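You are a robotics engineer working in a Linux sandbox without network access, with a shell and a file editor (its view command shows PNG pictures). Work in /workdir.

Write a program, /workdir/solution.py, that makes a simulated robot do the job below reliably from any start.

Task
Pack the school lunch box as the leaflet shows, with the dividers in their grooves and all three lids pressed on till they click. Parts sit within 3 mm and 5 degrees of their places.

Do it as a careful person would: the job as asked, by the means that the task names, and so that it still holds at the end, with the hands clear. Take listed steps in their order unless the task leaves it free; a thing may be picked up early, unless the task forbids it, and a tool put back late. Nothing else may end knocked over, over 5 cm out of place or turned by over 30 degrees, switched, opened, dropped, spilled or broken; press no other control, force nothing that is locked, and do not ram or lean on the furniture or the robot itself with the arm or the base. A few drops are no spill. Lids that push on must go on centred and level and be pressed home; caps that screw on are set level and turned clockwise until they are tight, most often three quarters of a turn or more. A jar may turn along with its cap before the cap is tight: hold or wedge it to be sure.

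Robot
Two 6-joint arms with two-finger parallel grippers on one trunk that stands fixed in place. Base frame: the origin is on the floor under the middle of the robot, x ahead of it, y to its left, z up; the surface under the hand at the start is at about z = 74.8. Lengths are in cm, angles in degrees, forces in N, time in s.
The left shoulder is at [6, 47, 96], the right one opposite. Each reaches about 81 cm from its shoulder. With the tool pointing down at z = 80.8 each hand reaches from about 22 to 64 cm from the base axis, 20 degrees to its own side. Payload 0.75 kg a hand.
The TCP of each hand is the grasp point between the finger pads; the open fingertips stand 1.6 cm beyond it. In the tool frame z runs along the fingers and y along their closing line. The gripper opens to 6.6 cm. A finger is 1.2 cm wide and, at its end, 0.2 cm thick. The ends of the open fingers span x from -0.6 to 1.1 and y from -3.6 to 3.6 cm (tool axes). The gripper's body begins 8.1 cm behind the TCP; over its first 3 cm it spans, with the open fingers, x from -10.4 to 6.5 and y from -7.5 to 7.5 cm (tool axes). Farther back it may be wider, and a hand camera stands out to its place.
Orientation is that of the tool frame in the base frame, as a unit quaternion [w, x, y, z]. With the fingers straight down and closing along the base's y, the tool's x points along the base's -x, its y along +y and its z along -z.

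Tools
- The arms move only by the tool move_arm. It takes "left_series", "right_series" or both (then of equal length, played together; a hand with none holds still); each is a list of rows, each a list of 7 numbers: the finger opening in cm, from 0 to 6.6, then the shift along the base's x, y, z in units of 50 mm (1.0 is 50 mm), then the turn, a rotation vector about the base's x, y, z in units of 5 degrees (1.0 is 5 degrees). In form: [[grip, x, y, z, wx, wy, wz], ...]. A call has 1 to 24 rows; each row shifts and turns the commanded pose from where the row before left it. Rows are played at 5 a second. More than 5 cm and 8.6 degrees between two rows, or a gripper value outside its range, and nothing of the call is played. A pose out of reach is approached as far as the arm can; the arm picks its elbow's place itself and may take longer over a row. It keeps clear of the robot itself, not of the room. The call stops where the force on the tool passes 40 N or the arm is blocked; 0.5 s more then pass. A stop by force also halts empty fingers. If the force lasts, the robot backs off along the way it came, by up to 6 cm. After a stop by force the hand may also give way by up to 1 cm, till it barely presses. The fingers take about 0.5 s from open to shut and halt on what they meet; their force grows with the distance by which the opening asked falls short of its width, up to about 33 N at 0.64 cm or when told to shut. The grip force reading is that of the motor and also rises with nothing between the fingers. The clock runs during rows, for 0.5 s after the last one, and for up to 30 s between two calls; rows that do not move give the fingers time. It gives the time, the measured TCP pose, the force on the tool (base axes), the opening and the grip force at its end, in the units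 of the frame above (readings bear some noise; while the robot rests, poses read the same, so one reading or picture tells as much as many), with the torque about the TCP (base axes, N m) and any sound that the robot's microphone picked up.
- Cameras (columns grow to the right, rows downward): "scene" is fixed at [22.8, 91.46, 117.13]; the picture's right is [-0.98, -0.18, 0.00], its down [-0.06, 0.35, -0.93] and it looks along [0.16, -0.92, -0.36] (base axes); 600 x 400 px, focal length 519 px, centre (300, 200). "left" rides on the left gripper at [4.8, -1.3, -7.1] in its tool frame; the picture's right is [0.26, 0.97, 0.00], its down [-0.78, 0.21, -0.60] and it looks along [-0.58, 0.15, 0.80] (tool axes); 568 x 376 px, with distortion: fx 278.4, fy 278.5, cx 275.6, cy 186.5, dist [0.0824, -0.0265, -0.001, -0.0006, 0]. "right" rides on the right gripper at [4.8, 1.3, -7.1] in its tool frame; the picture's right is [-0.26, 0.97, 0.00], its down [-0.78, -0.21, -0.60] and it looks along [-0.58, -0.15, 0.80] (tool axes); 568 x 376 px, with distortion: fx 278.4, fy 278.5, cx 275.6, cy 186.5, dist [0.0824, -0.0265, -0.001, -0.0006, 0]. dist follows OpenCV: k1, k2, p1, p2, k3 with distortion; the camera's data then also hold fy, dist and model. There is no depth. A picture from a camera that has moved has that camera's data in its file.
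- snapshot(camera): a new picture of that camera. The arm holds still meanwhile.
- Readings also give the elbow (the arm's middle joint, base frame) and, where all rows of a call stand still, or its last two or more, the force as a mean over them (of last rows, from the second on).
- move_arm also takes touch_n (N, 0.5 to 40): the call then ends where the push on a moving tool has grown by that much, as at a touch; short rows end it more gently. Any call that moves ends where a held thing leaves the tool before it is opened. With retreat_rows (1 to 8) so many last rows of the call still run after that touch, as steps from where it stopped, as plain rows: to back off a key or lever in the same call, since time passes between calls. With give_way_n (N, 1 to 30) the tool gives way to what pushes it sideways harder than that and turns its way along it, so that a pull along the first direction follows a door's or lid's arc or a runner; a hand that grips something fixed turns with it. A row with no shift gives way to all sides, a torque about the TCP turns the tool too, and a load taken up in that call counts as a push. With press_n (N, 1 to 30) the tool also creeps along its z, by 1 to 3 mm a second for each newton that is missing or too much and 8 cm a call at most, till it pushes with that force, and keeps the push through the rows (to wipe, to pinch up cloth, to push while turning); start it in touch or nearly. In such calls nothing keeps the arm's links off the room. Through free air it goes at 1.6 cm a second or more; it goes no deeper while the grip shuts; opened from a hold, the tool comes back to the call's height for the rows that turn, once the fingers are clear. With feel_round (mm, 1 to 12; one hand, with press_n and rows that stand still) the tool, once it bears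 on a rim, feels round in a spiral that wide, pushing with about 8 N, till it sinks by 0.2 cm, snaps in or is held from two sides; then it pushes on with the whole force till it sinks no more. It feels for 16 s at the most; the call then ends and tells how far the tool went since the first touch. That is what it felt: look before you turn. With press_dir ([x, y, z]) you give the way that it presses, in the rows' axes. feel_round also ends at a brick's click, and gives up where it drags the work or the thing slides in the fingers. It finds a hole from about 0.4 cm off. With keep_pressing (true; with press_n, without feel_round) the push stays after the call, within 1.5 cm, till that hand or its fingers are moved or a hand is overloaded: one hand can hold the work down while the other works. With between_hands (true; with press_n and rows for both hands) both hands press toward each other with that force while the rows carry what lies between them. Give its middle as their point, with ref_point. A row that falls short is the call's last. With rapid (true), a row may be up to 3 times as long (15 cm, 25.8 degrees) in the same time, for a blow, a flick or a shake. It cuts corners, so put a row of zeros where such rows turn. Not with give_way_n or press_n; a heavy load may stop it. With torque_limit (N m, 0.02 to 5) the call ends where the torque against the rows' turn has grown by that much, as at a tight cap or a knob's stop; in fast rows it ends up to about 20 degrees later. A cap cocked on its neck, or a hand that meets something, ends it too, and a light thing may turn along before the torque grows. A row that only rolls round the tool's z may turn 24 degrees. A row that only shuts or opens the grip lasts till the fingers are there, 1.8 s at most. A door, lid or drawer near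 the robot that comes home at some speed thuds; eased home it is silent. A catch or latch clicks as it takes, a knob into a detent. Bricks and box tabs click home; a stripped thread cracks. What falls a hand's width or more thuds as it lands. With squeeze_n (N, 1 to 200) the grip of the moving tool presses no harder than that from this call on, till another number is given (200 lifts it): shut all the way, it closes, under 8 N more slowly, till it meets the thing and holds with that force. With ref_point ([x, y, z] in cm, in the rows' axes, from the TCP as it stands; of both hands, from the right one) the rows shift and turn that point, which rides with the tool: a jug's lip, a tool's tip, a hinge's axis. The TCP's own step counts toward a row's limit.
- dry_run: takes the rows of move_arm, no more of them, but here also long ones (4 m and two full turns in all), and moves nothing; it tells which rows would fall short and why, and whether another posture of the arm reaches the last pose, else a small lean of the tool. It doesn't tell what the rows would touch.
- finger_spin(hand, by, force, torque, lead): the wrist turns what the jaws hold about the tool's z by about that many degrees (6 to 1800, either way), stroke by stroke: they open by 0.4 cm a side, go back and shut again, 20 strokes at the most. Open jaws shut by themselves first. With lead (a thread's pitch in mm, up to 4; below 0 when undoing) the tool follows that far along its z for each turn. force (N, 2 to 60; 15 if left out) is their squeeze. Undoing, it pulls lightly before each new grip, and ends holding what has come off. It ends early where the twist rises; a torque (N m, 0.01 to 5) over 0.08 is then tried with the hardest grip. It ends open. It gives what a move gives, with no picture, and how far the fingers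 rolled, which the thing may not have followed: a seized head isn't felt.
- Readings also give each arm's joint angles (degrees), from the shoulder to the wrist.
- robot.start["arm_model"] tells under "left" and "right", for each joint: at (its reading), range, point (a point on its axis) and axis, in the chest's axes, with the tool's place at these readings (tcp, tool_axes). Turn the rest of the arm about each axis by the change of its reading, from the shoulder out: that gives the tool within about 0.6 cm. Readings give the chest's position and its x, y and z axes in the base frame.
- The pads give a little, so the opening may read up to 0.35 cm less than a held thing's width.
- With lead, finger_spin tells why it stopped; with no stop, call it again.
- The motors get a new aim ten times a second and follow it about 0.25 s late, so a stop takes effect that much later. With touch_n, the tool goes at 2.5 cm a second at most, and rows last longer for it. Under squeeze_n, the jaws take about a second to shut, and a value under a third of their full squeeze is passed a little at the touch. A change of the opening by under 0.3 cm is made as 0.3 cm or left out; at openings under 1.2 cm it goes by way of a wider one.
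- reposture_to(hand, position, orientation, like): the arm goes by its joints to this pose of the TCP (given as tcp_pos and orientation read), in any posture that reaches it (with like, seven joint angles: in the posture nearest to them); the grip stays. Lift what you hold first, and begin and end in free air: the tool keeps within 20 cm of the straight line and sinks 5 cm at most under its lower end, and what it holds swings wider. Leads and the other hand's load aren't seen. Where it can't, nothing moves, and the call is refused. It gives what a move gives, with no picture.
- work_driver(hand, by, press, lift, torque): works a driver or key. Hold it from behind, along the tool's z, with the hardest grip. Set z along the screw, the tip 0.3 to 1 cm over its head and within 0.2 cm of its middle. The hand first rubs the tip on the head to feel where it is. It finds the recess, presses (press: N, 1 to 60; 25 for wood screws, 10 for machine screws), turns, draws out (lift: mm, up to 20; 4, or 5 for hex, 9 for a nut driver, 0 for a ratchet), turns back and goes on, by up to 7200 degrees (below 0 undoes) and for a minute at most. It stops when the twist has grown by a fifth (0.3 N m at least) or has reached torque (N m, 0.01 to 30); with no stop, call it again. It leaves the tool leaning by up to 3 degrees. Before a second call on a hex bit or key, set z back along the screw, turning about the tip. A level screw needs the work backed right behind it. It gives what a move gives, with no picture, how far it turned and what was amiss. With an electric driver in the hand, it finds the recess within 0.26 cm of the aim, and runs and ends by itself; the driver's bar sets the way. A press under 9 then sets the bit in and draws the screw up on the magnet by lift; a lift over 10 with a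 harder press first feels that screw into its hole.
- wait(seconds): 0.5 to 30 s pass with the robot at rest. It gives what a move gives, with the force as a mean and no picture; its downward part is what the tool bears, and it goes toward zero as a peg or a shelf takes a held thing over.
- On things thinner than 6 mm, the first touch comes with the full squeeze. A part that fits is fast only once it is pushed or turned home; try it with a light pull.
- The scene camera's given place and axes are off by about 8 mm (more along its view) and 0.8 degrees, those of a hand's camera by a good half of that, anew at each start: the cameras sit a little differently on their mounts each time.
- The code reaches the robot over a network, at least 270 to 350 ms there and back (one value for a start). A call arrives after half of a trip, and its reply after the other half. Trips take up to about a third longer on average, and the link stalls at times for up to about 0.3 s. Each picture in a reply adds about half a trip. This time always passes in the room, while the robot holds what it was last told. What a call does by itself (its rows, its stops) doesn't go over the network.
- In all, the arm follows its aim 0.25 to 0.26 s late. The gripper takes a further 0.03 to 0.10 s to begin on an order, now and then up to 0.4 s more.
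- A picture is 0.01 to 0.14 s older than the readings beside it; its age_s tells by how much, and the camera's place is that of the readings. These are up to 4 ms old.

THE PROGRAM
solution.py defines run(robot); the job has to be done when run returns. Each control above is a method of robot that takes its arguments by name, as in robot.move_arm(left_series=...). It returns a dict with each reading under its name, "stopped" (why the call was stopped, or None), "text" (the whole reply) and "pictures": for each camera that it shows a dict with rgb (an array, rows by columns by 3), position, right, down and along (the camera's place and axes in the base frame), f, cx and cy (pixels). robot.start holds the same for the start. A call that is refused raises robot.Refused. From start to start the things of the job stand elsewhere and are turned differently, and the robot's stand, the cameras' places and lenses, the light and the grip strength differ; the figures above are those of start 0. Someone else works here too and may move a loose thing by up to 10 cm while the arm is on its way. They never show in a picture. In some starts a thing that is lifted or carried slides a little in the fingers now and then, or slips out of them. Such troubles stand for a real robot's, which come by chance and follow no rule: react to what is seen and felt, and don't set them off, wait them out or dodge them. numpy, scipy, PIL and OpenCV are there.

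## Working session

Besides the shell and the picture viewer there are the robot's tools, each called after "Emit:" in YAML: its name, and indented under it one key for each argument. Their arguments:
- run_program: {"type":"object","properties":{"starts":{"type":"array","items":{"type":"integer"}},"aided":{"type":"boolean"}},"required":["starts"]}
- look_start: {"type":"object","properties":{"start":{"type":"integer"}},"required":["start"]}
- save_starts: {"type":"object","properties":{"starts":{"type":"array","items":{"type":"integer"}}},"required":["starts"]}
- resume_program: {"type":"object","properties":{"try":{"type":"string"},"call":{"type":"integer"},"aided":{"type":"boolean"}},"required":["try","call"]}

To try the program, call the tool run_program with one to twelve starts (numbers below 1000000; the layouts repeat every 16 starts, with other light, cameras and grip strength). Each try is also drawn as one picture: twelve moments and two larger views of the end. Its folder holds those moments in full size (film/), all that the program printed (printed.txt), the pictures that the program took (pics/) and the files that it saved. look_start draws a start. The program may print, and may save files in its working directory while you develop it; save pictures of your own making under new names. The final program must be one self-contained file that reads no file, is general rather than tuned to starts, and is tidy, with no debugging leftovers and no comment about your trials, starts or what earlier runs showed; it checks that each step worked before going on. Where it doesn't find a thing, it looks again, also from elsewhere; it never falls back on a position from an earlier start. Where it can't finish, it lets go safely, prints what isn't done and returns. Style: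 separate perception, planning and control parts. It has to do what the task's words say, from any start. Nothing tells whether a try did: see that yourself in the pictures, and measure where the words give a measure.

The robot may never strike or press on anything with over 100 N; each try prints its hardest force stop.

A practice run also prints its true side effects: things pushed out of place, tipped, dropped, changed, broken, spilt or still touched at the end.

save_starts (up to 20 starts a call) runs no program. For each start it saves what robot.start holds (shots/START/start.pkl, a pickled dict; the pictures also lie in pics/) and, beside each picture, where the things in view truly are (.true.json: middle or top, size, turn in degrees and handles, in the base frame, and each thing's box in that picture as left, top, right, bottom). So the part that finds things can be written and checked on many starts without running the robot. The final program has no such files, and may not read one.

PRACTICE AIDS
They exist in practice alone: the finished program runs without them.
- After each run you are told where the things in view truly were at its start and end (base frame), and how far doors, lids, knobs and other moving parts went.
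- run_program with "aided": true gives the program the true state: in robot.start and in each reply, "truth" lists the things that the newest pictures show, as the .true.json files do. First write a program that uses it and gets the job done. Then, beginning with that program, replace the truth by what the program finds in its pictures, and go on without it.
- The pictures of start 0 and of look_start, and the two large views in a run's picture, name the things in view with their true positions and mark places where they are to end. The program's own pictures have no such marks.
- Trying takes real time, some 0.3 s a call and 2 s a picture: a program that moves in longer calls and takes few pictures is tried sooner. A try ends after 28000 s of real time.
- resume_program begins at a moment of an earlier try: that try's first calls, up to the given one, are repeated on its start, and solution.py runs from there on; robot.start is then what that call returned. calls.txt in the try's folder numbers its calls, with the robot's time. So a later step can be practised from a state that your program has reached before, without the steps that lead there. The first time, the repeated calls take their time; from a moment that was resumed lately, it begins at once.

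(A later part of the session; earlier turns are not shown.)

```bash
cd /workdir && cat src/j_job.py
```

```text
# =============================================================================
# The job
# =============================================================================
class Step:
    """A step of the leaflet: a kind, and its place in the box, whose x points away from the robot."""

    def __init__(self, kind, x, y, z, yaw=0, on=BOX, closed=None):
        self.kind, self.local, self.on, self.closed = kind, flat_pose(x, y, z, yaw), on, closed
        self.thing = self.aim = self.home = None
        self.done = self.stale = False
        self.tries = self.settings = self.shifts = self.presses = self.clicks = 0


def leaflet():
    on_block, on_pot = BOX_FLOOR + FREEZER_BLOCK.height, BOX_FLOOR + POT_LID_SEAT
    return [Step(LONG_DIVIDER, 0, 3.6, BOX_FLOOR), Step(LONG_DIVIDER, 0, -3.6, BOX_FLOOR, 180),
            Step(SHORT_DIVIDER, 0, 7.125, BOX_FLOOR, 90), Step(SHORT_DIVIDER, 0, -7.125, BOX_FLOOR, 90),
            Step(FREEZER_BLOCK, 0, 0, BOX_FLOOR),
            Step(SANDWICH, 3.5, 0, on_block), Step(SANDWICH, -3.5, 0, on_block),
            Step(PURPLE_POT, 3.83, 7.13, BOX_FLOOR), Step(YELLOW_POT, -3.83, 7.13, BOX_FLOOR),
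            Step(PURPLE_LID, 3.83, 7.13, on_pot, on=PURPLE_POT, closed=CLOSED_PURPLE_POT),
            Step(YELLOW_LID, -3.83, 7.13, on_pot, on=YELLOW_POT, closed=CLOSED_YELLOW_POT),
            Step(MUFFIN, 3.83, -7.13, BOX_FLOOR), Step(SATSUMA, -3.83, -7.13, BOX_FLOOR),
            Step(BOX_LID, 0, 0, BOX_LID_SEAT, 90)]


class Job:
    """Works through the leaflet. Each move is chosen by what was last seen, so that mishaps are made good."""
    MOVES = 24  # at most, for one step
    PRESSES = [(10, 15, 20, 26), (26, 33), (42,), (50,)]

    def __init__(self, robot):
        self.steps = leaflet()
        self.scene = Scene([step.kind for step in self.steps])
        self.mover = Mover(robot, self.scene)
        self.surveyor, self.handler = Surveyor(self.mover), Handler(self.mover)
        self.station = self.tray = self.origin = self.reviewed = None
        self.shunned = []

    def work(self):
        self.persist(self.survey, "the things aren't to be found")
        for step in self.steps[:-1]:
            self.pack(step)
        self.review()
        self.pack(self.steps[-1])
        if self.jolted():
            print("The box was jolted as it was shut, so things in it may have shifted.")

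    def persist(self, move, complaint):
        """Make one move after another till one tells that all is well."""
        for _ in range(self.MOVES):
            try:
                if move():
                    return
            except Trouble as trouble:
                print(f"Going on after a mishap: {trouble}.")
        raise Hopeless(complaint)

    def survey(self):
        self.surveyor.begin()
        stands = [thing.place for thing in self.scene.known() if thing.kind in DIVIDERS + (BOX_LID,)]
        if stands:
            self.tray = min(self.scene.mats, key=lambda mat: np.linalg.norm(mat.place - np.mean(stands, 0)))
            self.scene.settle_pegs()
        return bool(stands)

    def pack(self, step):
        step.clicks = self.handler.clicks
        self.persist(lambda: self.advance(step), f"the {step.kind.name} can't be put in its place")
        if step.kind in DIVIDERS:
            self.scene.fix(step.thing, step.local)
        sideways, _, turned, _ = self.goal(step).miss(step.thing)
        step.done = step.kind in LIDS or sideways < 0.3 and turned < 5
        if step.closed:
            pot_step = self.step_of(step.on)
            pot_step.thing.kind, step.thing.sightings = step.closed, 0
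            self.check_again(pot_step)

    def check_again(self, step):
        """Look anew at a packed thing, which later work may have nudged, and put it right."""
        step.stale, step.shifts = True, 0
        self.scene.belief.doubt(step.thing, [0.15, 0.15, 0, 0, 0, 1.0 * bool(step.kind.period)])
        self.pack(step)

    def review(self):
        """Before the box is shut, check all that stands loose in it."""
        for step in self.steps:
            if step.on is BOX and step.kind not in DIVIDERS + (FREEZER_BLOCK, BOX_LID):
                self.check_again(step)
        self.reviewed = self.scene.box.pose

    def jolted(self):
        return gap(self.scene.box.pose, self.reviewed)[0] > 1.2

    def uncover(self, step):
        """Make a move toward another review: put the lid down, take it off the box, or look."""
        lid, step.tries = step.thing, 0
        if self.scene.holder(lid):
            return
        if not overlap(footprint(BOX_LID, lid.pose), footprint(BOX, self.scene.box.pose)):
            self.review()
            return
        grasp = step.home and plan_grasp(self.scene, lid, lid.pose, step.home.pose)
        if not grasp:
            raise Stuck("the box can't be uncovered")
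        self.move_to(lid, step.home.pose, grasp)

    def step_of(self, kind):
        return next(step for step in self.steps if step.kind is kind)

    def goal(self, step):
        if step.on is BOX:
            return Goal(self.scene.box, step.local)
        return Goal(self.step_of(step.on).thing, pose(Z * POT_LID_SEAT))

    def free_things(self, kind):
        taken = [step.thing for step in self.steps]
        return [thing for thing in self.scene.parts if thing.kind.upright is kind and thing not in taken]

    def advance(self, step):
        """Make the next move of a step; True once nothing is left to do."""
        if step.kind in LIDS and self.handler.clicks > step.clicks and not self.scene.holder(step.thing):
            return True
        self.free_hands(step)
        self.find_missing(step)
        if not self.settle_box(step):
            return False
        if not step.thing or step.thing.kind in LYING_DIVIDERS:
            self.choose(step)
        thing, goal, held = step.thing, self.goal(step), self.scene.holder(step.thing)
        sideways, height, turned, _ = goal.miss(thing)
        if step.stale:
            step.stale = False
            self.handler.inspect(thing)
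        elif thing.kind is BOX_LID and self.jolted():
            self.uncover(step)
        elif thing.kind in LYING_DIVIDERS:
            self.turn_up(step)
        elif thing.kind is not thing.kind.upright:
            if not self.prepare(thing, goal, None):
                self.give_way(thing)
        elif not held and thing.parent is not goal.base and sideways < 1.3 and height < 1:
            self.scene.belief.attach(thing, goal.base)
            step.stale = True
        elif held or not goal.seats(thing, 0.8 + 0.2 * max(step.settings, 1)):
            self.bring(step)
        elif thing.kind in LIDS:
            self.close(step)
        elif thing.kind not in DIVIDERS and (sideways > 0.15 + 0.015 * step.shifts or turned > 3.5) and step.shifts < 5:
            self.correct(step)
        else:
            return True
        return False

    def carrying_cost(self, step, box_pose):
        """What it costs the hand that holds a step's thing to take it to its place in a box at some pose."""
        place = box_pose @ inverse(self.scene.box.pose) @ step.aim.pose
        stops = [place] + ([place @ step.aim.entry] if step.kind in DIVIDERS else [])
        side = self.scene.holder(step.thing).side
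        return max(posture_cost(side, stop @ inverse(step.thing.local), 2) for stop in stops)

    def on_its_way(self, step):
        """Whether a step's thing is held so that the hand can take it to its place."""
        return step.tries and self.scene.holder(step.thing) and self.carrying_cost(step, self.scene.box.pose) < np.inf

    def free_hands(self, step):
        """Put back what is held and isn't worth another try. A divider, which doesn't stand by itself, is kept."""
        for arm in self.mover.arms.values():
            if arm.hand.held and arm.hand.held.kind not in DIVIDERS and not self.on_its_way(step):
                self.put_back(arm)

    def find_missing(self, step):
        """Look for whatever has gone from its place. To find what a step needs, doubt at last all outside the box."""
        scene = self.scene
        while self.mover.bumps:
            self.surveyor.look_round(self.mover.bumps.pop())
        for thing in scene.things * 2:
            if thing.doubtful:
                self.surveyor.look_for([thing], thing.place)
        wanted = [step.thing] if step.thing else self.free_things(step.kind)
        for things in ([scene.box], [self.goal(step).base], wanted):
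            loose = [part for part in scene.parts if not part.parent and part.kind not in DIVIDERS]
            for sought, perched in [(things, False), (things + loose, False), (things, False), (things, True)]:
                if not any(thing.sightings for thing in things):
                    self.surveyor.look_for(list(dict.fromkeys(sought)), perched=perched)
            if not any(thing.sightings for thing in things):
                raise Hopeless(f"the {things[0].kind.name} isn't to be seen")

    def settle_box(self, step):
        """Bring the box to where both arms reach well, or the one that holds a divider; True once it stands there."""
        scene, box = self.scene, self.scene.box
        if self.on_its_way(step):
            return True
        if len(scene.free_sides()) < 2:
            self.station = plan_station(scene, lambda poses: [min(self.carrying_cost(step, at), 100) for at in poses],
                                        self.shunned)
        elif self.station is None or gap(box.pose, self.station)[0] > 2.5:
            tasks = [(task.kind, [thing.pose for thing in [task.thing] + self.free_things(task.kind)
                                  if thing and thing.sightings], task.local) for task in self.steps if not task.done]
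            work = functools.partial(task_costs, scene, [task for task in tasks if task[1]])
            self.station = plan_station(scene, work, self.shunned)
        else:
            return True
        if gap(box.pose, self.station)[0] < 0.1:
            return True
        try:
            if self.clear(lane(box, self.station)):
                self.handler.drag(self.station)
        except Stuck:
            self.shunned, self.station = self.shunned + [self.station], None
            raise
        return False

    def choose(self, step):
        """Give a step the thing of its kind that is easiest to bring. One that has toppled may lean on the other."""
        def cost(thing):
            if thing.kind is not step.kind:
                return np.inf
            grasp = plan_grasp(self.scene, thing, thing.pose, place)
            return grasp.cost if grasp else 100 + min(transfer_costs(thing.kind, thing.pose, place)[0], 100)
        step.thing, place = None, self.goal(step).pose
        things = [thing for thing in self.free_things(step.kind) if thing.sightings]
        step.thing = min(things, key=cost) if len(things) > 1 else things[0]

    def keep_free(self):
        """The areas where nothing is to be set down."""
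        return [footprint(MAT, self.tray.pose), lane(self.scene.box, self.station)]

    def move_to(self, thing, spot, grasp):
        """Set a thing down on a spot, and right it if it has toppled."""
        goal = Goal(None, spot @ grasp.last_turn)
        self.origin = Goal(None, thing.pose @ grasp.first_turn) if thing.kind is thing.kind.upright else goal
        if self.handler.take(thing, grasp):
            self.scene.recast(thing, thing.kind.righted)
            self.handler.set_down(self.mover.arms[grasp.side], goal, 2.0)

    def put_back(self, arm):
        """Set the held thing down where it was taken or, where that can't be done, on any free spot."""
        thing = arm.hand.held
        if thing.spots_tried or not self.origin or not within_reach(arm.side, self.origin.pose @ inverse(thing.local)):
            spot = plan_spot(self.scene, arm.hand)
            self.origin = self.origin if spot is None else Goal(None, spot)
        if not self.origin:
            raise Stuck(f"there is no room for the {thing.kind.name}")
        thing.spots_tried.append(self.origin.pose[:3, 3])
        self.handler.set_down(arm, self.origin, 2.0)

    def clear(self, area, sparing=None):
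        """Set aside one of the things in an area; True if there is none."""
        things = [thing for thing in in_the_way(self.scene, area) if thing is not sparing]
        gone = [self.scene.box, *self.scene.packed()]
        plans = [(plan_rest(self.scene, thing, self.station @ self.step_of(thing.kind.upright).local,
                            self.keep_free() + [area], gone=gone, no_way_on=2.5 * EXTRA_MOVE), thing)
                 for thing in things]
        if plans:
            (_, spot, grasp), thing = min(plans, key=lambda plan: plan[0][0])
            if grasp is None:
                raise Stuck(f"the {thing.kind.name} is in the way and can't be set aside")
            self.move_to(thing, spot, grasp)
        return not plans

    def bring(self, step):
        """Take a step's thing to its place, or make a move that gets it within reach."""
        thing, goal, scene = step.thing, self.goal(step), self.scene
        if not scene.holder(thing):
            step.tries = 0
            grasp = plan_grasp(scene, thing, thing.pose, goal.pose)
            if thing.kind not in DIVIDERS and self.prepare(thing, goal, grasp):
                return
            if grasp is None:
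                self.give_way(thing)
            self.origin, step.aim = Goal(thing.parent, thing.local @ grasp.first_turn), goal.turned(grasp.last_turn)
            step.home = step.home or Goal(None, thing.pose)
            if thing.kind in DIVIDERS:
                step.aim = Slot(scene.box, step.aim.local, thing.kind)
            elif thing.kind is BOX_LID:
                step.aim = Rim(scene.box, step.aim.local, grasp.side)
            if not self.handler.take(thing, grasp):
                return
            step.tries = self.MOVES if thing.kind in DIVIDERS else 3
        arm = self.mover.arms[scene.holder(thing).side]
        step.settings, step.shifts, step.tries = step.settings + 1, 0, max(step.tries - 1, 0)
        if thing.kind in DIVIDERS:
            self.handler.slot_in(arm, step.aim)
        elif thing.kind is BOX_LID:
            self.handler.cover(arm, step.aim)
        else:
            over = 1.3 if thing.kind in LIDS else BOX.height + 0.6 - step.local[2, 3]
            self.handler.set_down(arm, step.aim, over)
        self.handler.inspect(thing)

    def give_way(self, thing):
        """A thing can't be reached, so the box is to stand elsewhere."""
        self.shunned, self.station = self.shunned + [self.scene.box.pose], None
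        raise Trouble(f"the {thing.kind.name} can't be reached")

    def turn_up(self, step):
        """Get a divider that lies on its side into a hand upright, by way of the other hand; or make room for that."""
        thing, goal = step.thing, self.goal(step)
        if self.ease_lid_off(thing) or not self.clear(footprint(thing.kind, thing.pose, margin=2.0)):
            return
        self.handler.inspect(thing)
        grasp = plan_turning(self.scene, thing, goal.pose)
        if grasp is None:
            self.give_way(thing)
        self.origin, step.tries = Goal(None, thing.pose @ grasp.first_turn), 0
        if self.handler.take(thing, grasp):
            grasp = self.handler.hand_over(self.mover.arms[grasp.side], goal.pose)
            step.aim, step.tries = Slot(goal.base, goal.local @ grasp.last_turn, thing.kind), self.MOVES
            self.origin = None

    def ease_lid_off(self, thing):
        """Shift the box lid a little if it leaves no room for a finger beside a thing; False if it stays."""
        (lid,) = self.free_things(BOX_LID)
        room = footprint(thing.kind, thing.pose, margin=1.3)
        if not lid.sightings or not overlap(footprint(BOX_LID, lid.pose), room):
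            return False
        across = lid.pose[:3, 1] * np.sign(lid.pose[:3, 1] @ (lid.place - thing.place))
        spot = shifted(lid.pose, 2.4 * across)
        grasp = self.scene.on_table(spot[:3, 3] + 7 * across) and plan_grasp(self.scene, lid, lid.pose, spot)
        if grasp:
            self.move_to(lid, spot, grasp)
        return bool(grasp)

    def prepare(self, thing, goal, grasp):
        """Where a grasp is poor or there is none, make a move that allows a better one; False if none does."""
        scene, cost = self.scene, grasp.cost if grasp else np.inf
        if cost < 9:
            return False
        relayed, spot, first = plan_rest(scene, thing, goal.pose, self.keep_free())
        if relayed < NO_WAY_ON and relayed + EXTRA_MOVE + fall_cost(2.3) * (thing.kind is FREEZER_BLOCK) < cost:
            self.move_to(thing, spot, first)
            return True
        return grasp is None and self.unblock(thing, goal)

    def unblock(self, thing, goal):
        """Make a move for a thing that can't be gripped, or can't be handed on; False if there is none."""
        scene = self.scene
        loose = [part for part in scene.known()
                 if part.kind.upright not in DIVIDERS + (BOX, BOX_LID) and not part.parent]
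        if plan_grasp(scene, thing, thing.pose, thing.pose):
            relayed, spot, _ = plan_rest(scene, thing, goal.pose, self.keep_free(), loose)
            areas = [footprint(thing.kind, spot, margin=margin) for margin in (2.5, 5)] if relayed < NO_WAY_ON else []
        elif thing.kind is FREEZER_BLOCK and handling_costs(thing.kind, thing.pose)[0] > 12:
            point, shift = plan_draw(thing)
            if self.clear(footprint(thing.kind, thing.pose, shifted(thing.pose, shift), margin=2.0), thing):
                self.handler.slide(thing, point, Goal(None, shifted(thing.pose @ pose(point), shift)), 1.5)
            return True
        elif thing.kind.upright is SANDWICH and not plan_grasp(scene, thing, thing.pose, thing.pose, loose):
            scene.recast(thing, CROSSWISE_SANDWICH if thing.kind is SANDWICH else SANDWICH)
            return thing.kind is CROSSWISE_SANDWICH
        else:
            areas = []
        areas += [footprint(thing.kind, thing.pose, margin=margin) for margin in (3, 7)]
        return not all(self.clear(area, thing) for area in areas)

    def correct(self, step):
        """Shift a thing that stands in its compartment, but not close enough to its place."""
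        thing, goal = step.thing, self.goal(step).nearest(step.thing)
        step.shifts, step.tries = step.shifts + 1, 0
        if thing.kind is FREEZER_BLOCK:
            self.handler.slide(thing, Z * thing.kind.height, goal, 0.09)
            return
        grasp = plan_shift(self.scene, thing, goal.pose)
        if grasp:
            self.origin = goal.turned(grasp.last_turn)
            self.handler.shift(thing, grasp, self.origin)

    def close(self, step):
        """Press a lid that lies on centred and level. If it won't click, set it on anew."""
        if step.presses == len(self.PRESSES):
            step.presses = 0
            self.bring(step)
            return
        step.presses += 1
        self.handler.press(step.thing, self.PRESSES[step.presses - 1])
        self.handler.inspect(step.thing)

    def stand_back(self):
        """Set down whatever is held, and take both hands away."""
        for arm in self.mover.arms.values():
            try:
                self.persist(functools.partial(self.retire, arm), f"the {arm.side} hand can't be taken away")
            except (Hopeless, self.mover.robot.Refused) as trouble:
                print(f"While standing back: {trouble}.")

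    def retire(self, arm):
        if arm.hand.held:
            self.put_back(arm)
        self.mover.park(arm)
        return True


def run(robot):
    job = Job(robot)
    try:
        job.work()
    except (Hopeless, robot.Refused) as trouble:
        print(f"Giving up: {trouble}.")
    job.stand_back()
    left = [step.kind.name for step in job.steps if not step.done]
    print("Not done: " + ", ".join(left) + "." if left else "The lunch box is packed and closed.")
```

```bash
cd /workdir && cat dev/stub2.py && (OMP_NUM_THREADS=1 OPENBLAS_NUM_THREADS=1 nohup python dev/stub2.py 0:4 0 1 2 3 4 5 6 7 > tmp/sweep_a.txt 2>&1 &) ; cd /workdir && (OMP_NUM_THREADS=1 OPENBLAS_NUM_THREADS=1 nohup python dev/stub2.py 0:4 8 9 10 11 12 13 14 15 > tmp/sweep_b.txt 2>&1 &) ; ls src
```

```text
"""Symbolic runs of the job's planning, with chance moves. usage: stub2.py seeds(a:b) layouts..."""
exec(open('/workdir/dev/stub.py').read().split("if __name__")[0])
import io,contextlib
def sim(n,lay,seed,verbose=False,edit=None):
    rng=np.random.default_rng([n,seed]); job,log=make(n,lay); sc=job.scene; H=job.handler
    if seed:
        G=flat_pose(*rng.normal(0,.4,2),0,0)
        for t in sc.things+sc.mats: t.local=G@t.local@flat_pose(*rng.normal(0,.15,2),0,rng.normal(0,.7))
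        sc.near_edge+=rng.choice([-.5,0,.5])
    take,put,drag,slide=H.take,H.set_down,H.drag,H.slide; count=[0]; when=rng.integers(0,12) if seed and rng.random()<.6 else -1
    def meddle():
        loose=[t for t in sc.parts if not t.parent and t.kind not in DIVIDERS+(BOX_LID,)]
        t=loose[rng.integers(len(loose))]
        floor=FloorPlan(sc,[footprint(o.kind,o.pose) for o in sc.known() if o is not t])
        for _ in range(50):
            a=rng.uniform(0,6.3); p=t.place[:2]+rng.uniform(3,10)*np.array([np.cos(a),np.sin(a)])
            P=flat_pose(*p,sc.ground(t.kind,p[None])[0],yaw_of(t.pose)+rng.uniform(-25,25))
            if floor.margins(t.kind,P[None])[0]>.4 and p[0]<max(t.place[0],sc.near_edge+27): t.local=P; log.append(f'*{t.kind.name}{p.round(0)}'); return
    def take2(thing,grasp,lift=2):
        count[0]+=1
        if count[0]-1==when: meddle(); return False
        take(thing,grasp); hand=sc.hands[grasp.side]; thing.parent,thing.local=hand.tool,inverse(grasp.hold); return True
    def put2(arm,goal,over=0):
        t=arm.hand.held; put(arm,goal)
        if not goal.base: t.local=t.local@flat_pose(*rng.normal(0,.25,2),0,rng.normal(0,2))
    def drag2(goal): drag(goal@flat_pose(*(rng.normal(0,.5,2)+(.8,0)),0,rng.normal(0,1)))
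    def slide2(thing,point,goal,tol):
        before=thing.local; slide(thing,point,goal,tol); k=rng.uniform(.6,1.05) if seed else .8
        y0=yaw_of(before); thing.local=flat_pose(*(before[:2,3]+k*(thing.local-before)[:2,3]),before[2,3],y0+rng.uniform(.4,1)*k*wrap(yaw_of(thing.local)-y0,180)); log[-1]=f'SLIDE{thing.place[:2].round(1)}y{yaw_of(thing.pose):.0f}'
    H.take,H.set_down,H.slot_in,H.cover,H.drag,H.slide=take2,put2,put2,put2,drag2,slide2
    job.review=lambda:setattr(job,'reviewed',sc.box.pose)
    if edit: edit(job)
    buf=io.StringIO(); t=time.process_time(); ok='ok'
    with contextlib.redirect_stdout(buf):
        try: job.work()
        except Hopeless as e: ok=f'FAIL {e}: '+buf.getvalue().strip().split('\n')[-1][24:]
    s=' | '.join(log).replace('divider','d').replace('sandwich','sw').replace('purple','P').replace('yellow','Y').replace('freezer block','fb').replace('ASIDE','')
    print(n,seed,f'{time.process_time()-t:.0f}s',len(log),'moves',buf.getvalue().count('\n'),'troubles',ok,('\n    '+s) if verbose or ok!='ok' else '',flush=True)
    return job
if __name__=='__main__':
    np.set_printoptions(precision=1); L=layouts(); a,b=map(int,sys.argv[1].split(':'))
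    for seed in range(a,b):
        for n in map(int,sys.argv[2:]): sim(n,L[n],seed,os.environ.get('V'))
a_geometry.py
b_kinematics.py
c_belief.py
d_pictures.py
e_things.py
f_scene.py
g_planning.py
h_control.py
i_skills.py
j_job.py
```

```bash
cd /workdir && grep -n "^def \|^class " src/f_*.py src/e_*.py src/g_*.py | head -100
```

```text
src/f_scene.py:6:class Thing(Frame):
src/f_scene.py:46:class View:
src/f_scene.py:161:def grid_step(kind):
src/f_scene.py:165:class TableMap:
src/f_scene.py:211:class Scene:
src/f_scene.py:472:class Claim(Thing):
src/f_scene.py:504:class Census:
src/e_things.py:29:def bread(hsv):
src/e_things.py:34:def pale_on_blue(hsv):
src/e_things.py:41:class Kind:
src/e_things.py:86:def squashed(kind, millimetres):
src/e_things.py:93:def oval(radius, half_height, centre, lowest):
src/e_things.py:99:def pot_kinds(name, colour):
src/e_things.py:146:def finger_solids(millimetres):
src/e_things.py:153:def fingers(opening):
src/e_things.py:161:def finger_edges(opening):
src/g_planning.py:13:class Grip:
src/g_planning.py:30:def edge_grip(*places):
src/g_planning.py:55:class Goal:
src/g_planning.py:94:class Slot(Goal):
src/g_planning.py:118:class Rim(Goal):
src/g_planning.py:138:class Grasp:
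src/g_planning.py:149:def lean_cost(lean):
src/g_planning.py:153:def reach_cost(reach):
src/g_planning.py:157:def posture_cost(side, tool, rise=RISE):
src/g_planning.py:169:def within_reach(side, tool):
src/g_planning.py:175:def holds(kind):
src/g_planning.py:189:def laid_down(poses):
src/g_planning.py:194:def reach_costs(kind, side, poses):
src/g_planning.py:204:def direct_costs(kind, start, goals):
src/g_planning.py:210:def handling_costs(kind, poses):
src/g_planning.py:215:def transfer_costs(kind, start, goals, handover=4.0):
src/g_planning.py:221:def gripper(opening):
src/g_planning.py:225:def chair_back(mat, sign):
src/g_planning.py:232:class Obstacles:
src/g_planning.py:277:def cheapest(costs, extra, limit):
src/g_planning.py:287:def room_cost(room):
src/g_planning.py:291:def fall_cost(height):
src/g_planning.py:295:def retry_cost(thing, tool):
src/g_planning.py:300:def plan_grasp(scene, thing, start, goal, without=(), only_turn=None):
src/g_planning.py:329:def plan_shift(scene, thing, goal):
src/g_planning.py:350:def plan_drag(scene, goal):
src/g_planning.py:365:def plan_touch(scene, point, without):
src/g_planning.py:376:class FloorPlan:
src/g_planning.py:406:def footprint(kind, *poses, margin=0.0):
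src/g_planning.py:413:def overlap(first, second):
src/g_planning.py:418:def in_the_way(scene, area):
src/g_planning.py:424:def lane(box, goal):
src/g_planning.py:433:def table_spots(scene):
src/g_planning.py:437:def handover_costs(scene, stations):
src/g_planning.py:448:def task_costs(scene, tasks, stations):
src/g_planning.py:460:def plan_station(scene, work, shunned):
src/g_planning.py:483:def plan_rest(scene, thing, goal, keep_free, without=(), gone=(), no_way_on=NO_WAY_ON):
src/g_planning.py:521:def plan_spot(scene, hand):
src/g_planning.py:535:def plan_draw(thing):
src/g_planning.py:542:def skeleton(side, tool):
src/g_planning.py:548:def arms_apart(side, tool, other_side, other):
src/g_planning.py:559:def hands_gap(tool, opening, other, other_opening):
src/g_planning.py:565:def plan_handover(scene, kind, giver, giving, goal):
src/g_planning.py:595:def plan_turning(scene, thing, goal):
src/g_planning.py:604:def viewpoint(hand, target, distance, swing, lean, row=130):
src/g_planning.py:612:def plan_views(scene, middle, near=None):
src/g_planning.py:647:def plan_park(hand):
src/g_planning.py:657:def plan_post(scene, hand, worker, targets):
```

```bash
cd /workdir && sed -n 1,55p src/g_planning.py && sed -n 136,230p src/g_planning.py && sed -n 275,328p src/g_planning.py && sed -n 374,542p src/g_planning.py
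```

```text
# =============================================================================
# Planning: grips, free room and viewpoints
# =============================================================================
REACH = 58.5  # from shoulder to wrist
EXTRA_MOVE = 5.0  # what one more move costs, as against reaching far or leaning the hand
NO_WAY_ON = 35.0  # what it costs if a thing that is set down can't go on to its goal from there
RISE = 7.0  # the arm has to reach this high over any grip, too
STAND_OFF = 9.0  # from this far a hand closes in on what the other one holds


class Grip:
    """How a kind is taken: its width, the grip's height on it, and how far the fingertips reach past that.

    Only to be shifted, the thing may be gripped higher by what is to spare.
    Where there is no other way, the fingers may come at its sides askew by some angles."""

    def __init__(self, width, height, depth, opening=OPEN, spots=((0, 0, 0),), squeeze=200, spare=0.0, askew=(0,)):
        self.width, self.height, self.depth, self.opening = width, height, depth, opening
        self.spots, self.squeeze, self.spare, self.askew = spots, squeeze, spare, askew
        self.release = min(width + (0.45 if width > 2 else 1.3), OPEN)

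    def lying(self, frame):
        """The same grip on a round thing that has toppled, so that its upright frame has some pose."""
        x, _, z = apply(frame, Z * self.height)
        return Grip(self.width, z, 0.7, spots=[(x, 0, 0), (x, 0, 180)], squeeze=self.squeeze, spare=self.spare)


def edge_grip(*places):
    """A lying divider is taken by its long edges near one end, which leaves room for the other hand."""
    return Grip(4.1, 0.15, 0.2, 5.0, [(x, 0, 0) for x in places], squeeze=12, spare=0.5, askew=(0, 12, -12, 24, -24))


GRIPS = {
    BOX: Grip(0.7, 4.0, 0.6, 3.0, [(7.8, y, 90) for y in (0, 1.8, -1.8, 5.4, -5.4, 8.8, -8.8)]
              + [(x, 10.8, 0) for x in (2, -2, 5.5, -5.5)]),
    LONG_DIVIDER: Grip(0.3, 3.1, 0.6, 2.4, [(x, 0, yaw) for x in (2.2, -2.2, 3.7, -3.7) for yaw in (0, 180)]),
    SHORT_DIVIDER: Grip(0.3, 3.1, 0.6, 2.4),
    FREEZER_BLOCK: Grip(5.4, 1.1, 0.45, 6.4, [(x, 0, 0) for x in (0, -1.5, -3)]),
    SANDWICH: Grip(5.2, 2.0, 0.7, squeeze=4, spare=1.1, askew=(0, 7, -7, 12, -12)),
    MUFFIN: Grip(5.4, 3.0, 0.6, squeeze=4, spare=1.0),
    SATSUMA: Grip(5.4, 1.95, 0.45, squeeze=6, spare=1.3),
    BOX_LID: Grip(1.5, 4.0, 0.5, 4.0),
    **dict.fromkeys((PURPLE_POT, YELLOW_POT), Grip(5.5, 4.2, 0.5, squeeze=10, spare=0.5)),
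    **dict.fromkeys((CLOSED_PURPLE_POT, CLOSED_YELLOW_POT), Grip(5.7, 5.1, 0.55, squeeze=10, spare=0.4)),
    **dict.fromkeys((PURPLE_LID, YELLOW_LID), Grip(5.7, 0.85, 0.45)),
    **dict.fromkeys(UPTURNED_POTS, Grip(4.8, 3.0, 0.6, spots=[(0, 0, 0), (0, 0, 180)], squeeze=10)),
    LYING_LONG_DIVIDER: edge_grip(-2.0, -4.4, -6.7),
    LYING_SHORT_DIVIDER: edge_grip(-2.5),
    CROSSWISE_SANDWICH: Grip(6.2, 2.1, 0.5, squeeze=4)}
GRIPS.update({kind: GRIPS[kind.upright].lying(kind.frame) for kind in LYING_CUPS})


class Goal:


class Grasp:
    """A way to move a thing: the tool's pose on it, after turning the thing's frame by one of its symmetries."""

    def __init__(self, cost, side, hold, opening, first_turn, last_turn):
        self.cost, self.side, self.hold, self.opening = cost, side, hold, opening
        self.first_turn, self.last_turn = first_turn, last_turn

    def tool_on(self, thing):
        return thing.pose @ self.first_turn @ self.hold


def lean_cost(lean):
    return (lean / (25 if lean > 0 else 18)) ** 2


def reach_cost(reach):
    return np.where(reach < REACH, (np.maximum(reach - 50, 0) / 4) ** 2, np.inf)


def posture_cost(side, tool, rise=RISE):
    """What it costs an arm to be at a pose and to rise from there, by its reach and its joints' stops."""
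    joints, risen = joints_for(side, tool), shifted(tool, Z * rise)
    if not within_range(joints, 12):
        return np.inf
    above = joints_for(side, risen) if rise else joints
    if not within_range(above, 8) or np.abs(above - joints).max() > 50:
        return np.inf
    cramped = (max(joints[2] - 136, 0) / 6) ** 2 + (max(24 - joints[4], 0) / 6) ** 2
    return float(reach_cost(max(stretch(side, tool), stretch(side, risen)))) + 0.5 * (joints[5] / 120) ** 2 + cramped


def within_reach(side, tool):
    """Whether an arm can get to a pose at all, without the margins that a plan keeps."""
    return stretch(side, shifted(tool, Z * 4)) < REACH + 1.4 and within_range(joints_for(side, tool), 5)


@functools.lru_cache(maxsize=None)
def holds(kind):
    """The tool's poses on a kind, their costs, and the turns that leave the kind as it was."""
    grip, poses, costs = GRIPS[kind], [], []
    for (x, y, yaw), lean, askew in itertools.product(grip.spots, range(-25, 46, 5), grip.askew):
        rotation = turn(X * askew) @ leaning(yaw, lean)
        poses.append(pose((x, y, grip.height) - rotation @ (FINGERTIP - Z * grip.depth), rotation))
        off_centre = (0.3 if kind is FREEZER_BLOCK else 0.05) * (y if yaw == 90 else x) ** 2
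        costs.append(lean_cost(lean) + off_centre + abs(askew))
        if kind in LYING_CUPS + UPTURNED_POTS:
            costs[-1] += lean_cost(slant_of(inverse(kind.righted_frame) @ poses[-1]))
    turns = [flat_pose(0, 0, 0, yaw) for yaw in range(0, 360, kind.period or 15)]
    return np.array(poses), np.array(costs), np.array(turns)


def laid_down(poses):
    """Whether a thing at a pose is on its side. It isn't turned then, so that the fingers stay level."""
    return poses[..., 2, 2] < 0.7


def reach_costs(kind, side, poses):
    """A quick estimate that leaves out obstacles: the cost of each hold on a thing at each pose."""
    tools, _, turns = holds(kind)
    wrists = np.einsum("tij,hj->thi", turns, [np.r_[wrist_of(tool), 1] for tool in tools])
    poses = np.reshape(poses, (-1, 4, 4))
    reaches = np.linalg.norm(np.einsum("pij,thj->pthi", poses[:, :3], wrists) - SHOULDERS[side] + Z * RISE, axis=-1)
    reaches[laid_down(poses), 1:] = np.inf
    return reach_cost(reaches.min(1) + 0.3)


def direct_costs(kind, start, goals):
    """A quick estimate of what it costs one hand to bring a thing from a pose to each of some others."""
    return np.min([holds(kind)[1] + reach_costs(kind, side, start) + reach_costs(kind, side, goals)
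                   for side in SIDES], axis=(0, 2))


def handling_costs(kind, poses):
    """A quick estimate of what it costs the better hand to grip a thing at each of some poses."""
    return np.min([holds(kind)[1] + reach_costs(kind, side, poses) for side in SIDES], axis=(0, 2))


def transfer_costs(kind, start, goals, handover=4.0):
    """Like direct_costs, but a thing that stands by itself may be set down on the way for the other hand."""
    relayed = EXTRA_MOVE + handover + min(handling_costs(kind, start)[0], 10) + handling_costs(kind, goals)
    return np.minimum(direct_costs(kind, start, goals), np.inf if kind in DIVIDERS else relayed)


def gripper(opening):
    return fingers(opening) + PALM


def chair_back(mat, sign):
    """The room that a chair may take which is pushed in at the table's end beyond a mat."""
    inner = MAT_HALF[1] + 6
    corners = [(x, sign * y, z) for x in (-8, 60) for y, z in [(inner, 0), (inner + 7, 27), (60, 27), (60, 0)]]
    return Solid(apply(mat.pose, corners))



def cheapest(costs, extra, limit):
    """The least sum of a listed cost and a further one that is slow to reckon, and its index."""
    best = (limit, None)
    for index in np.argsort(costs):
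        if costs[index] >= best[0]:
            break
        best = min(best, (costs[index] + extra(index), index), key=lambda entry: entry[0])
    return best if best[1] is not None else (np.inf, None)


def room_cost(room):
    return ((0.8 - min(room, 0.8)) / 0.3) ** 2 if room > 0.05 else np.inf


def fall_cost(height):
    return 3 * height if height < 3.3 else np.inf


def retry_cost(thing, tool):
    """A grip that was tried at this very place has not got the thing away from there."""
    return 3 * sum((np.array(gap(tool, tried)) < (2.5, 12)).all() for tried in thing.grips_tried)


def plan_grasp(scene, thing, start, goal, without=(), only_turn=None):
    """The cheapest grasp that takes a thing from one pose to another, or None."""
    grip, (tools, costs, turns) = GRIPS[thing.kind], holds(thing.kind)
    turns = turns if only_turn is None else turns[[only_turn]]
    obstacles, stops = Obstacles(scene, [thing, *without]), [(goal, RISE)]
    if thing.kind in DIVIDERS:
        stops.append((goal @ Slot(scene.box, inverse(scene.box.pose) @ goal, thing.kind).entry, 0))
    best = Grasp(np.inf, None, None, None, None, None)
    for side in scene.free_sides():
        bounds = costs + reach_costs(thing.kind, side, [start, goal]).sum(0)
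        for index in np.argsort(bounds):
            if bounds[index] >= best.cost:
                break
            firsts, lasts = start @ turns @ tools[index], goal @ turns @ tools[index]
            first, first_turn = cheapest([posture_cost(side, tool) for tool in firsts], lambda k: room_cost(
                obstacles.clearance(firsts[k], grip.opening) + 0.4 * (grip.height < 1.5)
            ) + retry_cost(thing, firsts[k]), best.cost - costs[index])
            if first_turn is None:
                continue
            postures = [max(posture_cost(side, stop @ turned @ tools[index], rise) for stop, rise in stops)
                        for turned in (turns[:1] if laid_down(goal) else turns)]
            last, last_turn = cheapest(postures, lambda k: fall_cost(
                obstacles.drop(lasts[k], grip.release)), best.cost - costs[index] - first)
            if costs[index] + first + last < best.cost:
                best = Grasp(costs[index] + first + last, side, tools[index], grip.opening,
                             turns[first_turn], turns[last_turn])
    return best if best.side else None




class FloorPlan:
    """A map of how far each spot is from the edges of the table and of the mats, and from other things."""
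    CELL, CORNER, SHAPE = 0.25, np.array([0.0, -90.0]), (400, 720)

    def __init__(self, scene, footprints=(), with_edges=True):
        free = np.zeros(self.SHAPE, np.uint8)
        mats = [apply(mat.pose, MAT.foot) for mat in scene.mats]
        sideways = np.vstack(mats)[:, 1]
        low, high = self.cells([(scene.near_edge, sideways.min()), (scene.far_edge, sideways.max())])
        free[low[0]:high[0], low[1]:high[1]] = 1
        cv2.polylines(free, [self.hull(points) for points in mats], True, 0)
        free |= not with_edges
        for points in footprints:
            cv2.fillConvexPoly(free, self.hull(points), 0)
        self.room = cv2.distanceTransform(free, cv2.DIST_L2, 5) * self.CELL

    def cells(self, points):
        cells = np.round((np.asarray(points)[..., :2] - self.CORNER) / self.CELL).astype(np.int32)
        return np.clip(cells, 0, np.array(self.SHAPE, np.int32) - 1)

    def hull(self, points):
        return cv2.convexHull(np.ascontiguousarray(self.cells(points)[:, ::-1]))

    def margins(self, kind, poses):
        """The least room round a kind at each of some poses."""
        rim = kind.wire[np.unique(np.round(kind.wire[:, :2] / 0.7), axis=0, return_index=True)[1]]
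        cells = self.cells(np.einsum("pij,nj->pni", poses[:, :2, :3], rim) + poses[:, None, :2, 3])
        return self.room[cells[..., 0], cells[..., 1]].min(1)


def footprint(kind, *poses, margin=0.0):
    """Points whose hull covers a thing on its way over some poses."""
    points = np.vstack([apply(at, kind.wire) for at in poses])
    points = cv2.convexHull(points[:, :2].astype(np.float32))[:, 0]
    return (points[:, None] + ring(margin, 0, 8)[:, :2]).reshape(-1, 2)


def overlap(first, second):
    hulls = [cv2.convexHull(points.astype(np.float32)) for points in (first, second)]
    return cv2.intersectConvexConvex(*hulls)[0] > 0


def in_the_way(scene, area):
    """The things outside the box that stand in an area."""
    return [thing for thing in scene.parts if thing.sightings and not thing.parent
            and thing.kind.upright not in DIVIDERS + (BOX_LID,) and overlap(footprint(thing.kind, thing.pose), area)]


def lane(box, goal):
    """The area that the box needs on its way to a goal, with room for a finger there.

    What it stands next to, it may leave behind."""
    way = goal[:3, 3] - box.place
    started = shifted(box.pose, way * 1.5 / max(np.linalg.norm(way), 1.5))
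    return np.vstack([footprint(BOX, started, margin=0.6), footprint(BOX, goal, margin=1.2)])


def table_spots(scene):
    return np.array(list(itertools.product(np.arange(scene.near_edge + 3, scene.far_edge - 3), np.arange(-60, 60))))


def handover_costs(scene, stations):
    """For each pose of the box, what it costs both hands to reach the best spot that it leaves free."""
    floor, spots = FloorPlan(scene), table_spots(scene)
    spots = spots[floor.room[tuple(floor.cells(spots).T)] > 3.5]
    places = np.c_[spots, scene.ground(SANDWICH, spots)]
    poses, costs = np.array([pose(place) for place in places]), holds(SATSUMA)[1]
    costs = sum((np.where(costs > 1.5, np.inf, costs) + reach_costs(SATSUMA, side, poses)).min(1) for side in SIDES)
    free = [(np.abs(apply(inverse(station), places)[:, :2]) > (12.8, 15.8)).any(1) for station in stations]
    return np.minimum(np.where(free, costs, np.inf).min(1), NO_WAY_ON)


def task_costs(scene, tasks, stations):
    """For each pose of the box, what some tasks cost: (kind, its poses now, its place in the box)."""
    costs, handover = np.zeros(len(stations)), handover_costs(scene, stations)
    for kind, starts, local in tasks:
        places, weight = [local], 1
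        if kind in DIVIDERS:
            places, weight = [local, shifted(local @ Slot(scene.box, local, kind).entry, Z * -RISE)], 1.5
        costs += weight * np.minimum(np.min([np.max([transfer_costs(kind, start, stations @ place, handover)
                                                     for place in places], 0) for start in starts], 0), 100)
    return costs


def plan_station(scene, work, shunned):
    """Where the box best stands, given a function that tells what the work to come costs at each of some poses.

    It should leave room for the fingers beside things that can be gripped only one way."""
    box, yaw = scene.box, np.mean([yaw_of(mat.pose) for mat in scene.mats])
    places = itertools.product(np.arange(scene.near_edge + 9, scene.near_edge + 22), box.place[1] + np.arange(-16, 17))
    poses = np.array([flat_pose(x, y, TABLE, yaw) for x, y in places])
    poses = np.r_[[box.pose], poses[FloorPlan(scene).margins(BOX, poses) > 0.7]]
    costs = np.r_[0, np.full(len(poses) - 1, EXTRA_MOVE)] + work(poses)
    for thing in [thing for thing in scene.known() if thing.kind in (SANDWICH, FREEZER_BLOCK) and not thing.parent]:
        room = FloorPlan(scene, [footprint(thing.kind, thing.pose)], False).margins(BOX, poses)
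        costs += np.interp(room, [1.0, 1.2, 3.0], [0, EXTRA_MOVE, 0])
    for at in shunned:
        costs += 100 * (np.linalg.norm(poses[:, :3, 3] - at[:3, 3], axis=1) < 3)

    def effort(index):
        if index and plan_drag(scene, poses[index]) is None:
            return np.inf
        return EXTRA_MOVE * len(in_the_way(scene, lane(box, poses[index]))) if index else 0

    return poses[cheapest(costs, effort, np.inf)[1]]


def plan_rest(scene, thing, goal, keep_free, without=(), gone=(), no_way_on=NO_WAY_ON):
    """Where best to right a thing or rest it on its way to a goal: the cost of both legs, the spot and the first grasp.

    Some things may be left out of account altogether, and others as gone by the second leg,
    which never costs more than having no way on."""
    stood, spots = copy.copy(thing), table_spots(scene)
    kind = stood.kind = thing.kind.righted
    period = thing.kind.period or kind.period
    turns = [flat_pose(0, 0, 0, yaw) for yaw in range(0, period or 1, max(period // 12, 1))]
    others = [footprint(other.kind, other.pose) for other in scene.known() if other not in [thing, *without]]
    floor = FloorPlan(scene, keep_free + others)
    spots = spots[floor.room[tuple(floor.cells(spots).T)] > GRIPS[kind].width / 2]
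    poses = np.array([shifted(turned, place) for place in np.c_[spots, scene.ground(kind, spots)] for turned in turns])
    poses = poses[floor.margins(kind, poses) > 0.8] if len(poses) else poses
    best = (np.inf, None, None)
    if not len(poses):
        return best
    crowding = np.maximum(3.5 - FloorPlan(scene, others, False).margins(kind, poses), 0) ** 2 / 2
    ends = poses @ inverse(thing.kind.righted_frame)
    goals = goal if kind is kind.upright else poses @ inverse(kind.frame)
    costs = direct_costs(thing.kind, thing.pose, ends) + np.minimum(direct_costs(kind, goals, poses), no_way_on)
    costs += crowding + 0.03 * np.linalg.norm(poses[:, :3, 3] - thing.place, axis=1)
    for _ in range(40 if period == 360 else 20):
        index = np.argmin(costs)
        if costs[index] >= best[0]:
            break
        first = plan_grasp(scene, thing, thing.pose, ends[index], without=without)
        if first:
            second = plan_grasp(scene, stood, poses[index], np.broadcast_to(goals, poses.shape)[index],
                                without=[thing, *without, *gone])
            cost = first.cost + min(second.cost if second else np.inf, no_way_on) + crowding[index]
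            best = min(best, (cost, poses[index], first), key=lambda plan: plan[0])
        yaws = np.arctan2(poses[:, 1, 0], poses[:, 0, 0]) / DEG
        alike = np.abs(wrap(yaws - yaws[index], period or 360)) < 40
        costs[alike & (np.linalg.norm(poses[:, :3, 3] - poses[index, :3, 3], axis=1) < 2.5)] = np.inf
    return best


def plan_spot(scene, hand):
    """The free spot, not tried before, on which a hand can most easily set down what it holds, or None."""
    thing, spots = hand.held, table_spots(scene)
    for tried in thing.spots_tried:
        spots = spots[np.linalg.norm(spots - tried[:2], axis=1) > 5]
    others = [footprint(part.kind, part.pose) for part in scene.known() + scene.pegs if part is not thing]
    poses = np.array([flat_pose(*place, yaw_of(thing.pose)) for place in np.c_[spots, scene.ground(thing.kind, spots)]])
    poses, obstacles = poses[FloorPlan(scene, others).margins(thing.kind, poses) > 0.8], Obstacles(scene)
    tools = poses @ inverse(thing.local)
    _, index = cheapest([posture_cost(hand.side, tool) for tool in tools],
                        lambda k: fall_cost(obstacles.drop(tools[k], hand.opening + 1)), np.inf)
    return None if index is None else poses[index]


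def plan_draw(thing):
    """The point on a flat thing's top by which to draw it toward the nearer arm, and how far."""
    toward = toward_shoulder(min(SIDES, key=lambda side: np.linalg.norm(SHOULDERS[side] - thing.place)), thing.place)
    along = np.sign(thing.pose[:3, 0] @ toward) * 0.65 * thing.kind.wire[:, 0].max()
    return np.array([along, 0, thing.kind.height]), 8 * toward


def skeleton(side, tool):
```

```bash
cd /workdir && grep -n "def slide" -A48 src/i_skills.py; ls runs | tail -3; ls runs/030* | head -20
```

```text
537:    def slide(self, thing, point, goal, tolerance):
538-        """Slide a flat thing along under a fingertip on a point of it, till that point is seen over a goal."""
539-        arm = self.touch(thing, point)
540-        start = apply(thing.pose, point)
541-        tip, way = apply(inverse(arm.pose), start), np.linalg.norm(goal.pose[:3, 3] - start)
542-        tool, stopped = shifted(arm.pose, Z * -(0.25 + 0.08 * way)), None
543-        for _ in range(6):
544-            at, before = apply(thing.pose, point), arm.pose
545-            shift = (goal.pose[:3, 3] - at) * [1, 1, 0]
546-            if stopped or np.linalg.norm(shift) < tolerance or np.linalg.norm((apply(before, tip) - at)[:2]) > 1.5:
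547-                break
548-            shift *= min(4 / np.linalg.norm(shift), 1)
549-            stopped = arm.follow(line(tool, shifted(tool, shift)), 0.6, False)
550-            tool, moved = shifted(tool, shift), (arm.pose - before)[:3, 3] * [1, 1, 0]
551-            thing.local = shifted(thing.local, moved @ (thing.parent.pose[:3, :3] if thing.parent else np.eye(3)))
552-            self.scene.belief.doubt(thing, Scene.FLAT * [1, 1, 0, 0, 0, 1] * min(0.3 + np.linalg.norm(shift) / 3, 2))
553-            self.look(arm, thing)
554-        self.scene.belief.doubt(thing, [0.2, 0.2, 0, 0, 0, 1])
555-        self.withdraw(arm)
556-        self.mover.check(arm, stopped)
557-        self.inspect(thing)
030_start194
030_start195
030_start196
runs/030_start186:
calls.txt
film
film.png
pics
printed.txt
solution.py

runs/030_start187:
calls.txt
film
film.png
pics
printed.txt
solution.py

runs/030_start188:
calls.txt
film
film.png
```

```bash
cd /workdir && cat runs/030_start188/printed.txt | head -40; sed -n 1,200p dev/stub.py | head -70; sleep 200; cat tmp/sweep_a.txt tmp/sweep_b.txt
```

```text
Going on after a mishap: the yellow pot lid is in the way and can't be set aside.
Going on after a mishap: the yellow pot lid is in the way and can't be set aside.
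Going on after a mishap: the yellow pot lid is in the way and can't be set aside.
Going on after a mishap: the yellow pot lid is in the way and can't be set aside.
Going on after a mishap: the yellow pot lid is in the way and can't be set aside.
Going on after a mishap: the yellow pot lid is in the way and can't be set aside.
Going on after a mishap: the yellow pot lid is in the way and can't be set aside.
Going on after a mishap: the yellow pot lid is in the way and can't be set aside.
Going on after a mishap: the yellow pot lid is in the way and can't be set aside.
Going on after a mishap: the yellow pot lid is in the way and can't be set aside.
Going on after a mishap: the yellow pot lid is in the way and can't be set aside.
Going on after a mishap: the yellow pot lid is in the way and can't be set aside.
Going on after a mishap: the yellow pot lid is in the way and can't be set aside.
Going on after a mishap: the yellow pot lid is in the way and can't be set aside.
Going on after a mishap: the yellow pot lid is in the way and can't be set aside.
Going on after a mishap: the yellow pot lid is in the way and can't be set aside.
Going on after a mishap: the yellow pot lid is in the way and can't be set aside.
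Going on after a mishap: the yellow pot lid is in the way and can't be set aside.
Giving up: the freezer block can't be put in its place.
Not done: freezer block, sandwich, sandwich, purple pot, yellow pot, purple pot lid, yellow pot lid, muffin, satsuma, box lid.
exec(open('/workdir/dev/an.py').read())
import re,ast,time
NAMES={'lunch box':'teal lunch box','sandwich':'sandwich quarter','purple pot':'purple snack pot','yellow pot':'yellow snack pot','muffin':'chocolate muffin','box lid':'lunch box lid'}
def layouts():
    out={}
    for l in open('/workdir/truths.txt'):
        m=re.match(r'== start (\d+)',l)
        if m: cur=out[int(m[1])]=[]; continue
        m=re.match(r'\s+(.*?)\s+(\[.*?\]) (\[.*?\]) (\S+) (\S+)',l)
        if m: cur.append((m[1],ast.literal_eval(m[2]),ast.literal_eval(m[3]),float(m[4]),float(m[5])))
    return out
class R: 
    start=pickle.load(open('/workdir/shots/0/start.pkl','rb')); Refused=KeyError
def make(n,lay):
    job=Job(R); sc=job.scene; lay=list(lay)
    b=[t for t in lay if t[0]=='teal lunch box'][0]; bx,by=b[1][:2]
    for m,name,dy in zip(sc.mats,('white draining board','grey snack board'),(30,-30)):
        t=[t for t in lay if t[0]==name]
        m.local=flat_pose(*t[0][1][:2],TABLE,t[0][3]+90) if t else flat_pose(bx,by+dy,TABLE); m.sightings=1
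        if not t and dy>0:
            l=[t for t in lay if t[0]=='lunch box lid']
            if l: m.local=flat_pose(*l[0][1][:2],TABLE,wrap(l[0][3]+90,180))@flat_pose(-5.2,0,0)
    sc.near_edge=bx-19.7; sc.far_edge=bx+17.5
    for th in sc.things:
        t=[t for t in lay if t[0]==NAMES.get(th.kind.name,th.kind.name)]
        if not t: print('  missing',th.kind.name); continue
        t=t[0]; lay.remove(t); yaw=t[3]+(0 if th.kind is BOX_LID else 90)
        if th.kind is LONG_DIVIDER: yaw=t[3]-90
        P=flat_pose(*t[1][:2],t[1][2]-t[2][2]/2,yaw)
        if t[4]>3:
            c=[r for r,s in sc.rests(th.kind,P) if s is Scene.LEANING]
            if c: P=c[0]
        th.local=P; th.sightings=3
    H=job.handler; log=[]
    def g(gr): y,l=yaw_and_lean(gr.hold); return f'{gr.side[0]}{gr.cost:.0f}/l{-l[1]:.0f}'
    def take(thing,grasp,lift=2):
        hand=sc.hands[grasp.side]; hand.held=thing; log.append(f'{thing.kind.name}:{g(grasp)}'); return True
    def set_down(arm,goal,over=0):
        t=arm.hand.held; arm.hand.held=None; t.parent,t.local=goal.base,goal.local
        if not goal.base: log[-1]+=f'->ASIDE{goal.pose[:2,3]}'
    def drag(goal): log.append(f'DRAG{goal[:2,3]} {g(plan_drag(sc,goal))}'); sc.box.local=goal
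    def press(lid,f): job.mover.arms['left'].clicks+=1; assert plan_touch(sc,apply(lid.pose,Z*lid.kind.height),[lid])
    def slide(thing,point,goal,tol):
        p=apply(thing.pose,point); shift=goal.pose[:3,3]-p; assert plan_touch(sc,p,[thing]); d=p+shift-(thing.place+0.35*shift); d[2]=0; d/=np.linalg.norm(d)
        thing.local=flat_pose(*(p+shift-d*abs(point[0]))[:2],thing.place[2],np.arctan2(d[1],d[0])/DEG); log.append(f'SLIDE{thing.place[:2]}')
    H.take,H.set_down,H.slot_in,H.drag,H.press,H.slide=take,set_down,set_down,drag,press,slide
    H.inspect=lambda t:None; job.surveyor.begin=lambda:None
    job.surveyor.look_for=lambda *a:False
    return job,log
if __name__=='__main__':
    L=layouts()
    for n in map(int,sys.argv[1:]):
        job,log=make(n,L[n]); t=time.time(); Job.MOVES=10
        try: job.work()
        except Trouble as e: log.append(f'FAIL {e}')
        print(n,f'{time.time()-t:.0f}s',' | '.join(log).replace('divider','d').replace('sandwich','sw').replace('purple','P').replace('yellow','Y'),flush=True)
0 0 18s 16 moves 0 troubles ok 
1 0 50s 20 moves 0 troubles ok 
2 0 12s 16 moves 0 troubles ok 
3 0 24s 16 moves 0 troubles ok 
4 0 19s 16 moves 0 troubles ok 
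5 0 18s 15 moves 0 troubles ok 
6 0 20s 16 moves 0 troubles ok 
7 0 20s 16 moves 0 troubles ok 
0 1 20s 16 moves 0 troubles ok 
8 0 17s 16 moves 0 troubles ok 
9 0 29s 15 moves 0 troubles ok 
10 0 22s 16 moves 0 troubles ok 
11 0 17s 16 moves 0 troubles ok 
12 0 9s 26 moves 0 troubles ok 
13 0 20s 16 moves 0 troubles ok 
14 0 16s 16 moves 0 troubles ok 
15 0 35s 17 moves 0 troubles ok 
8 1 23s 17 moves 0 troubles ok 
```

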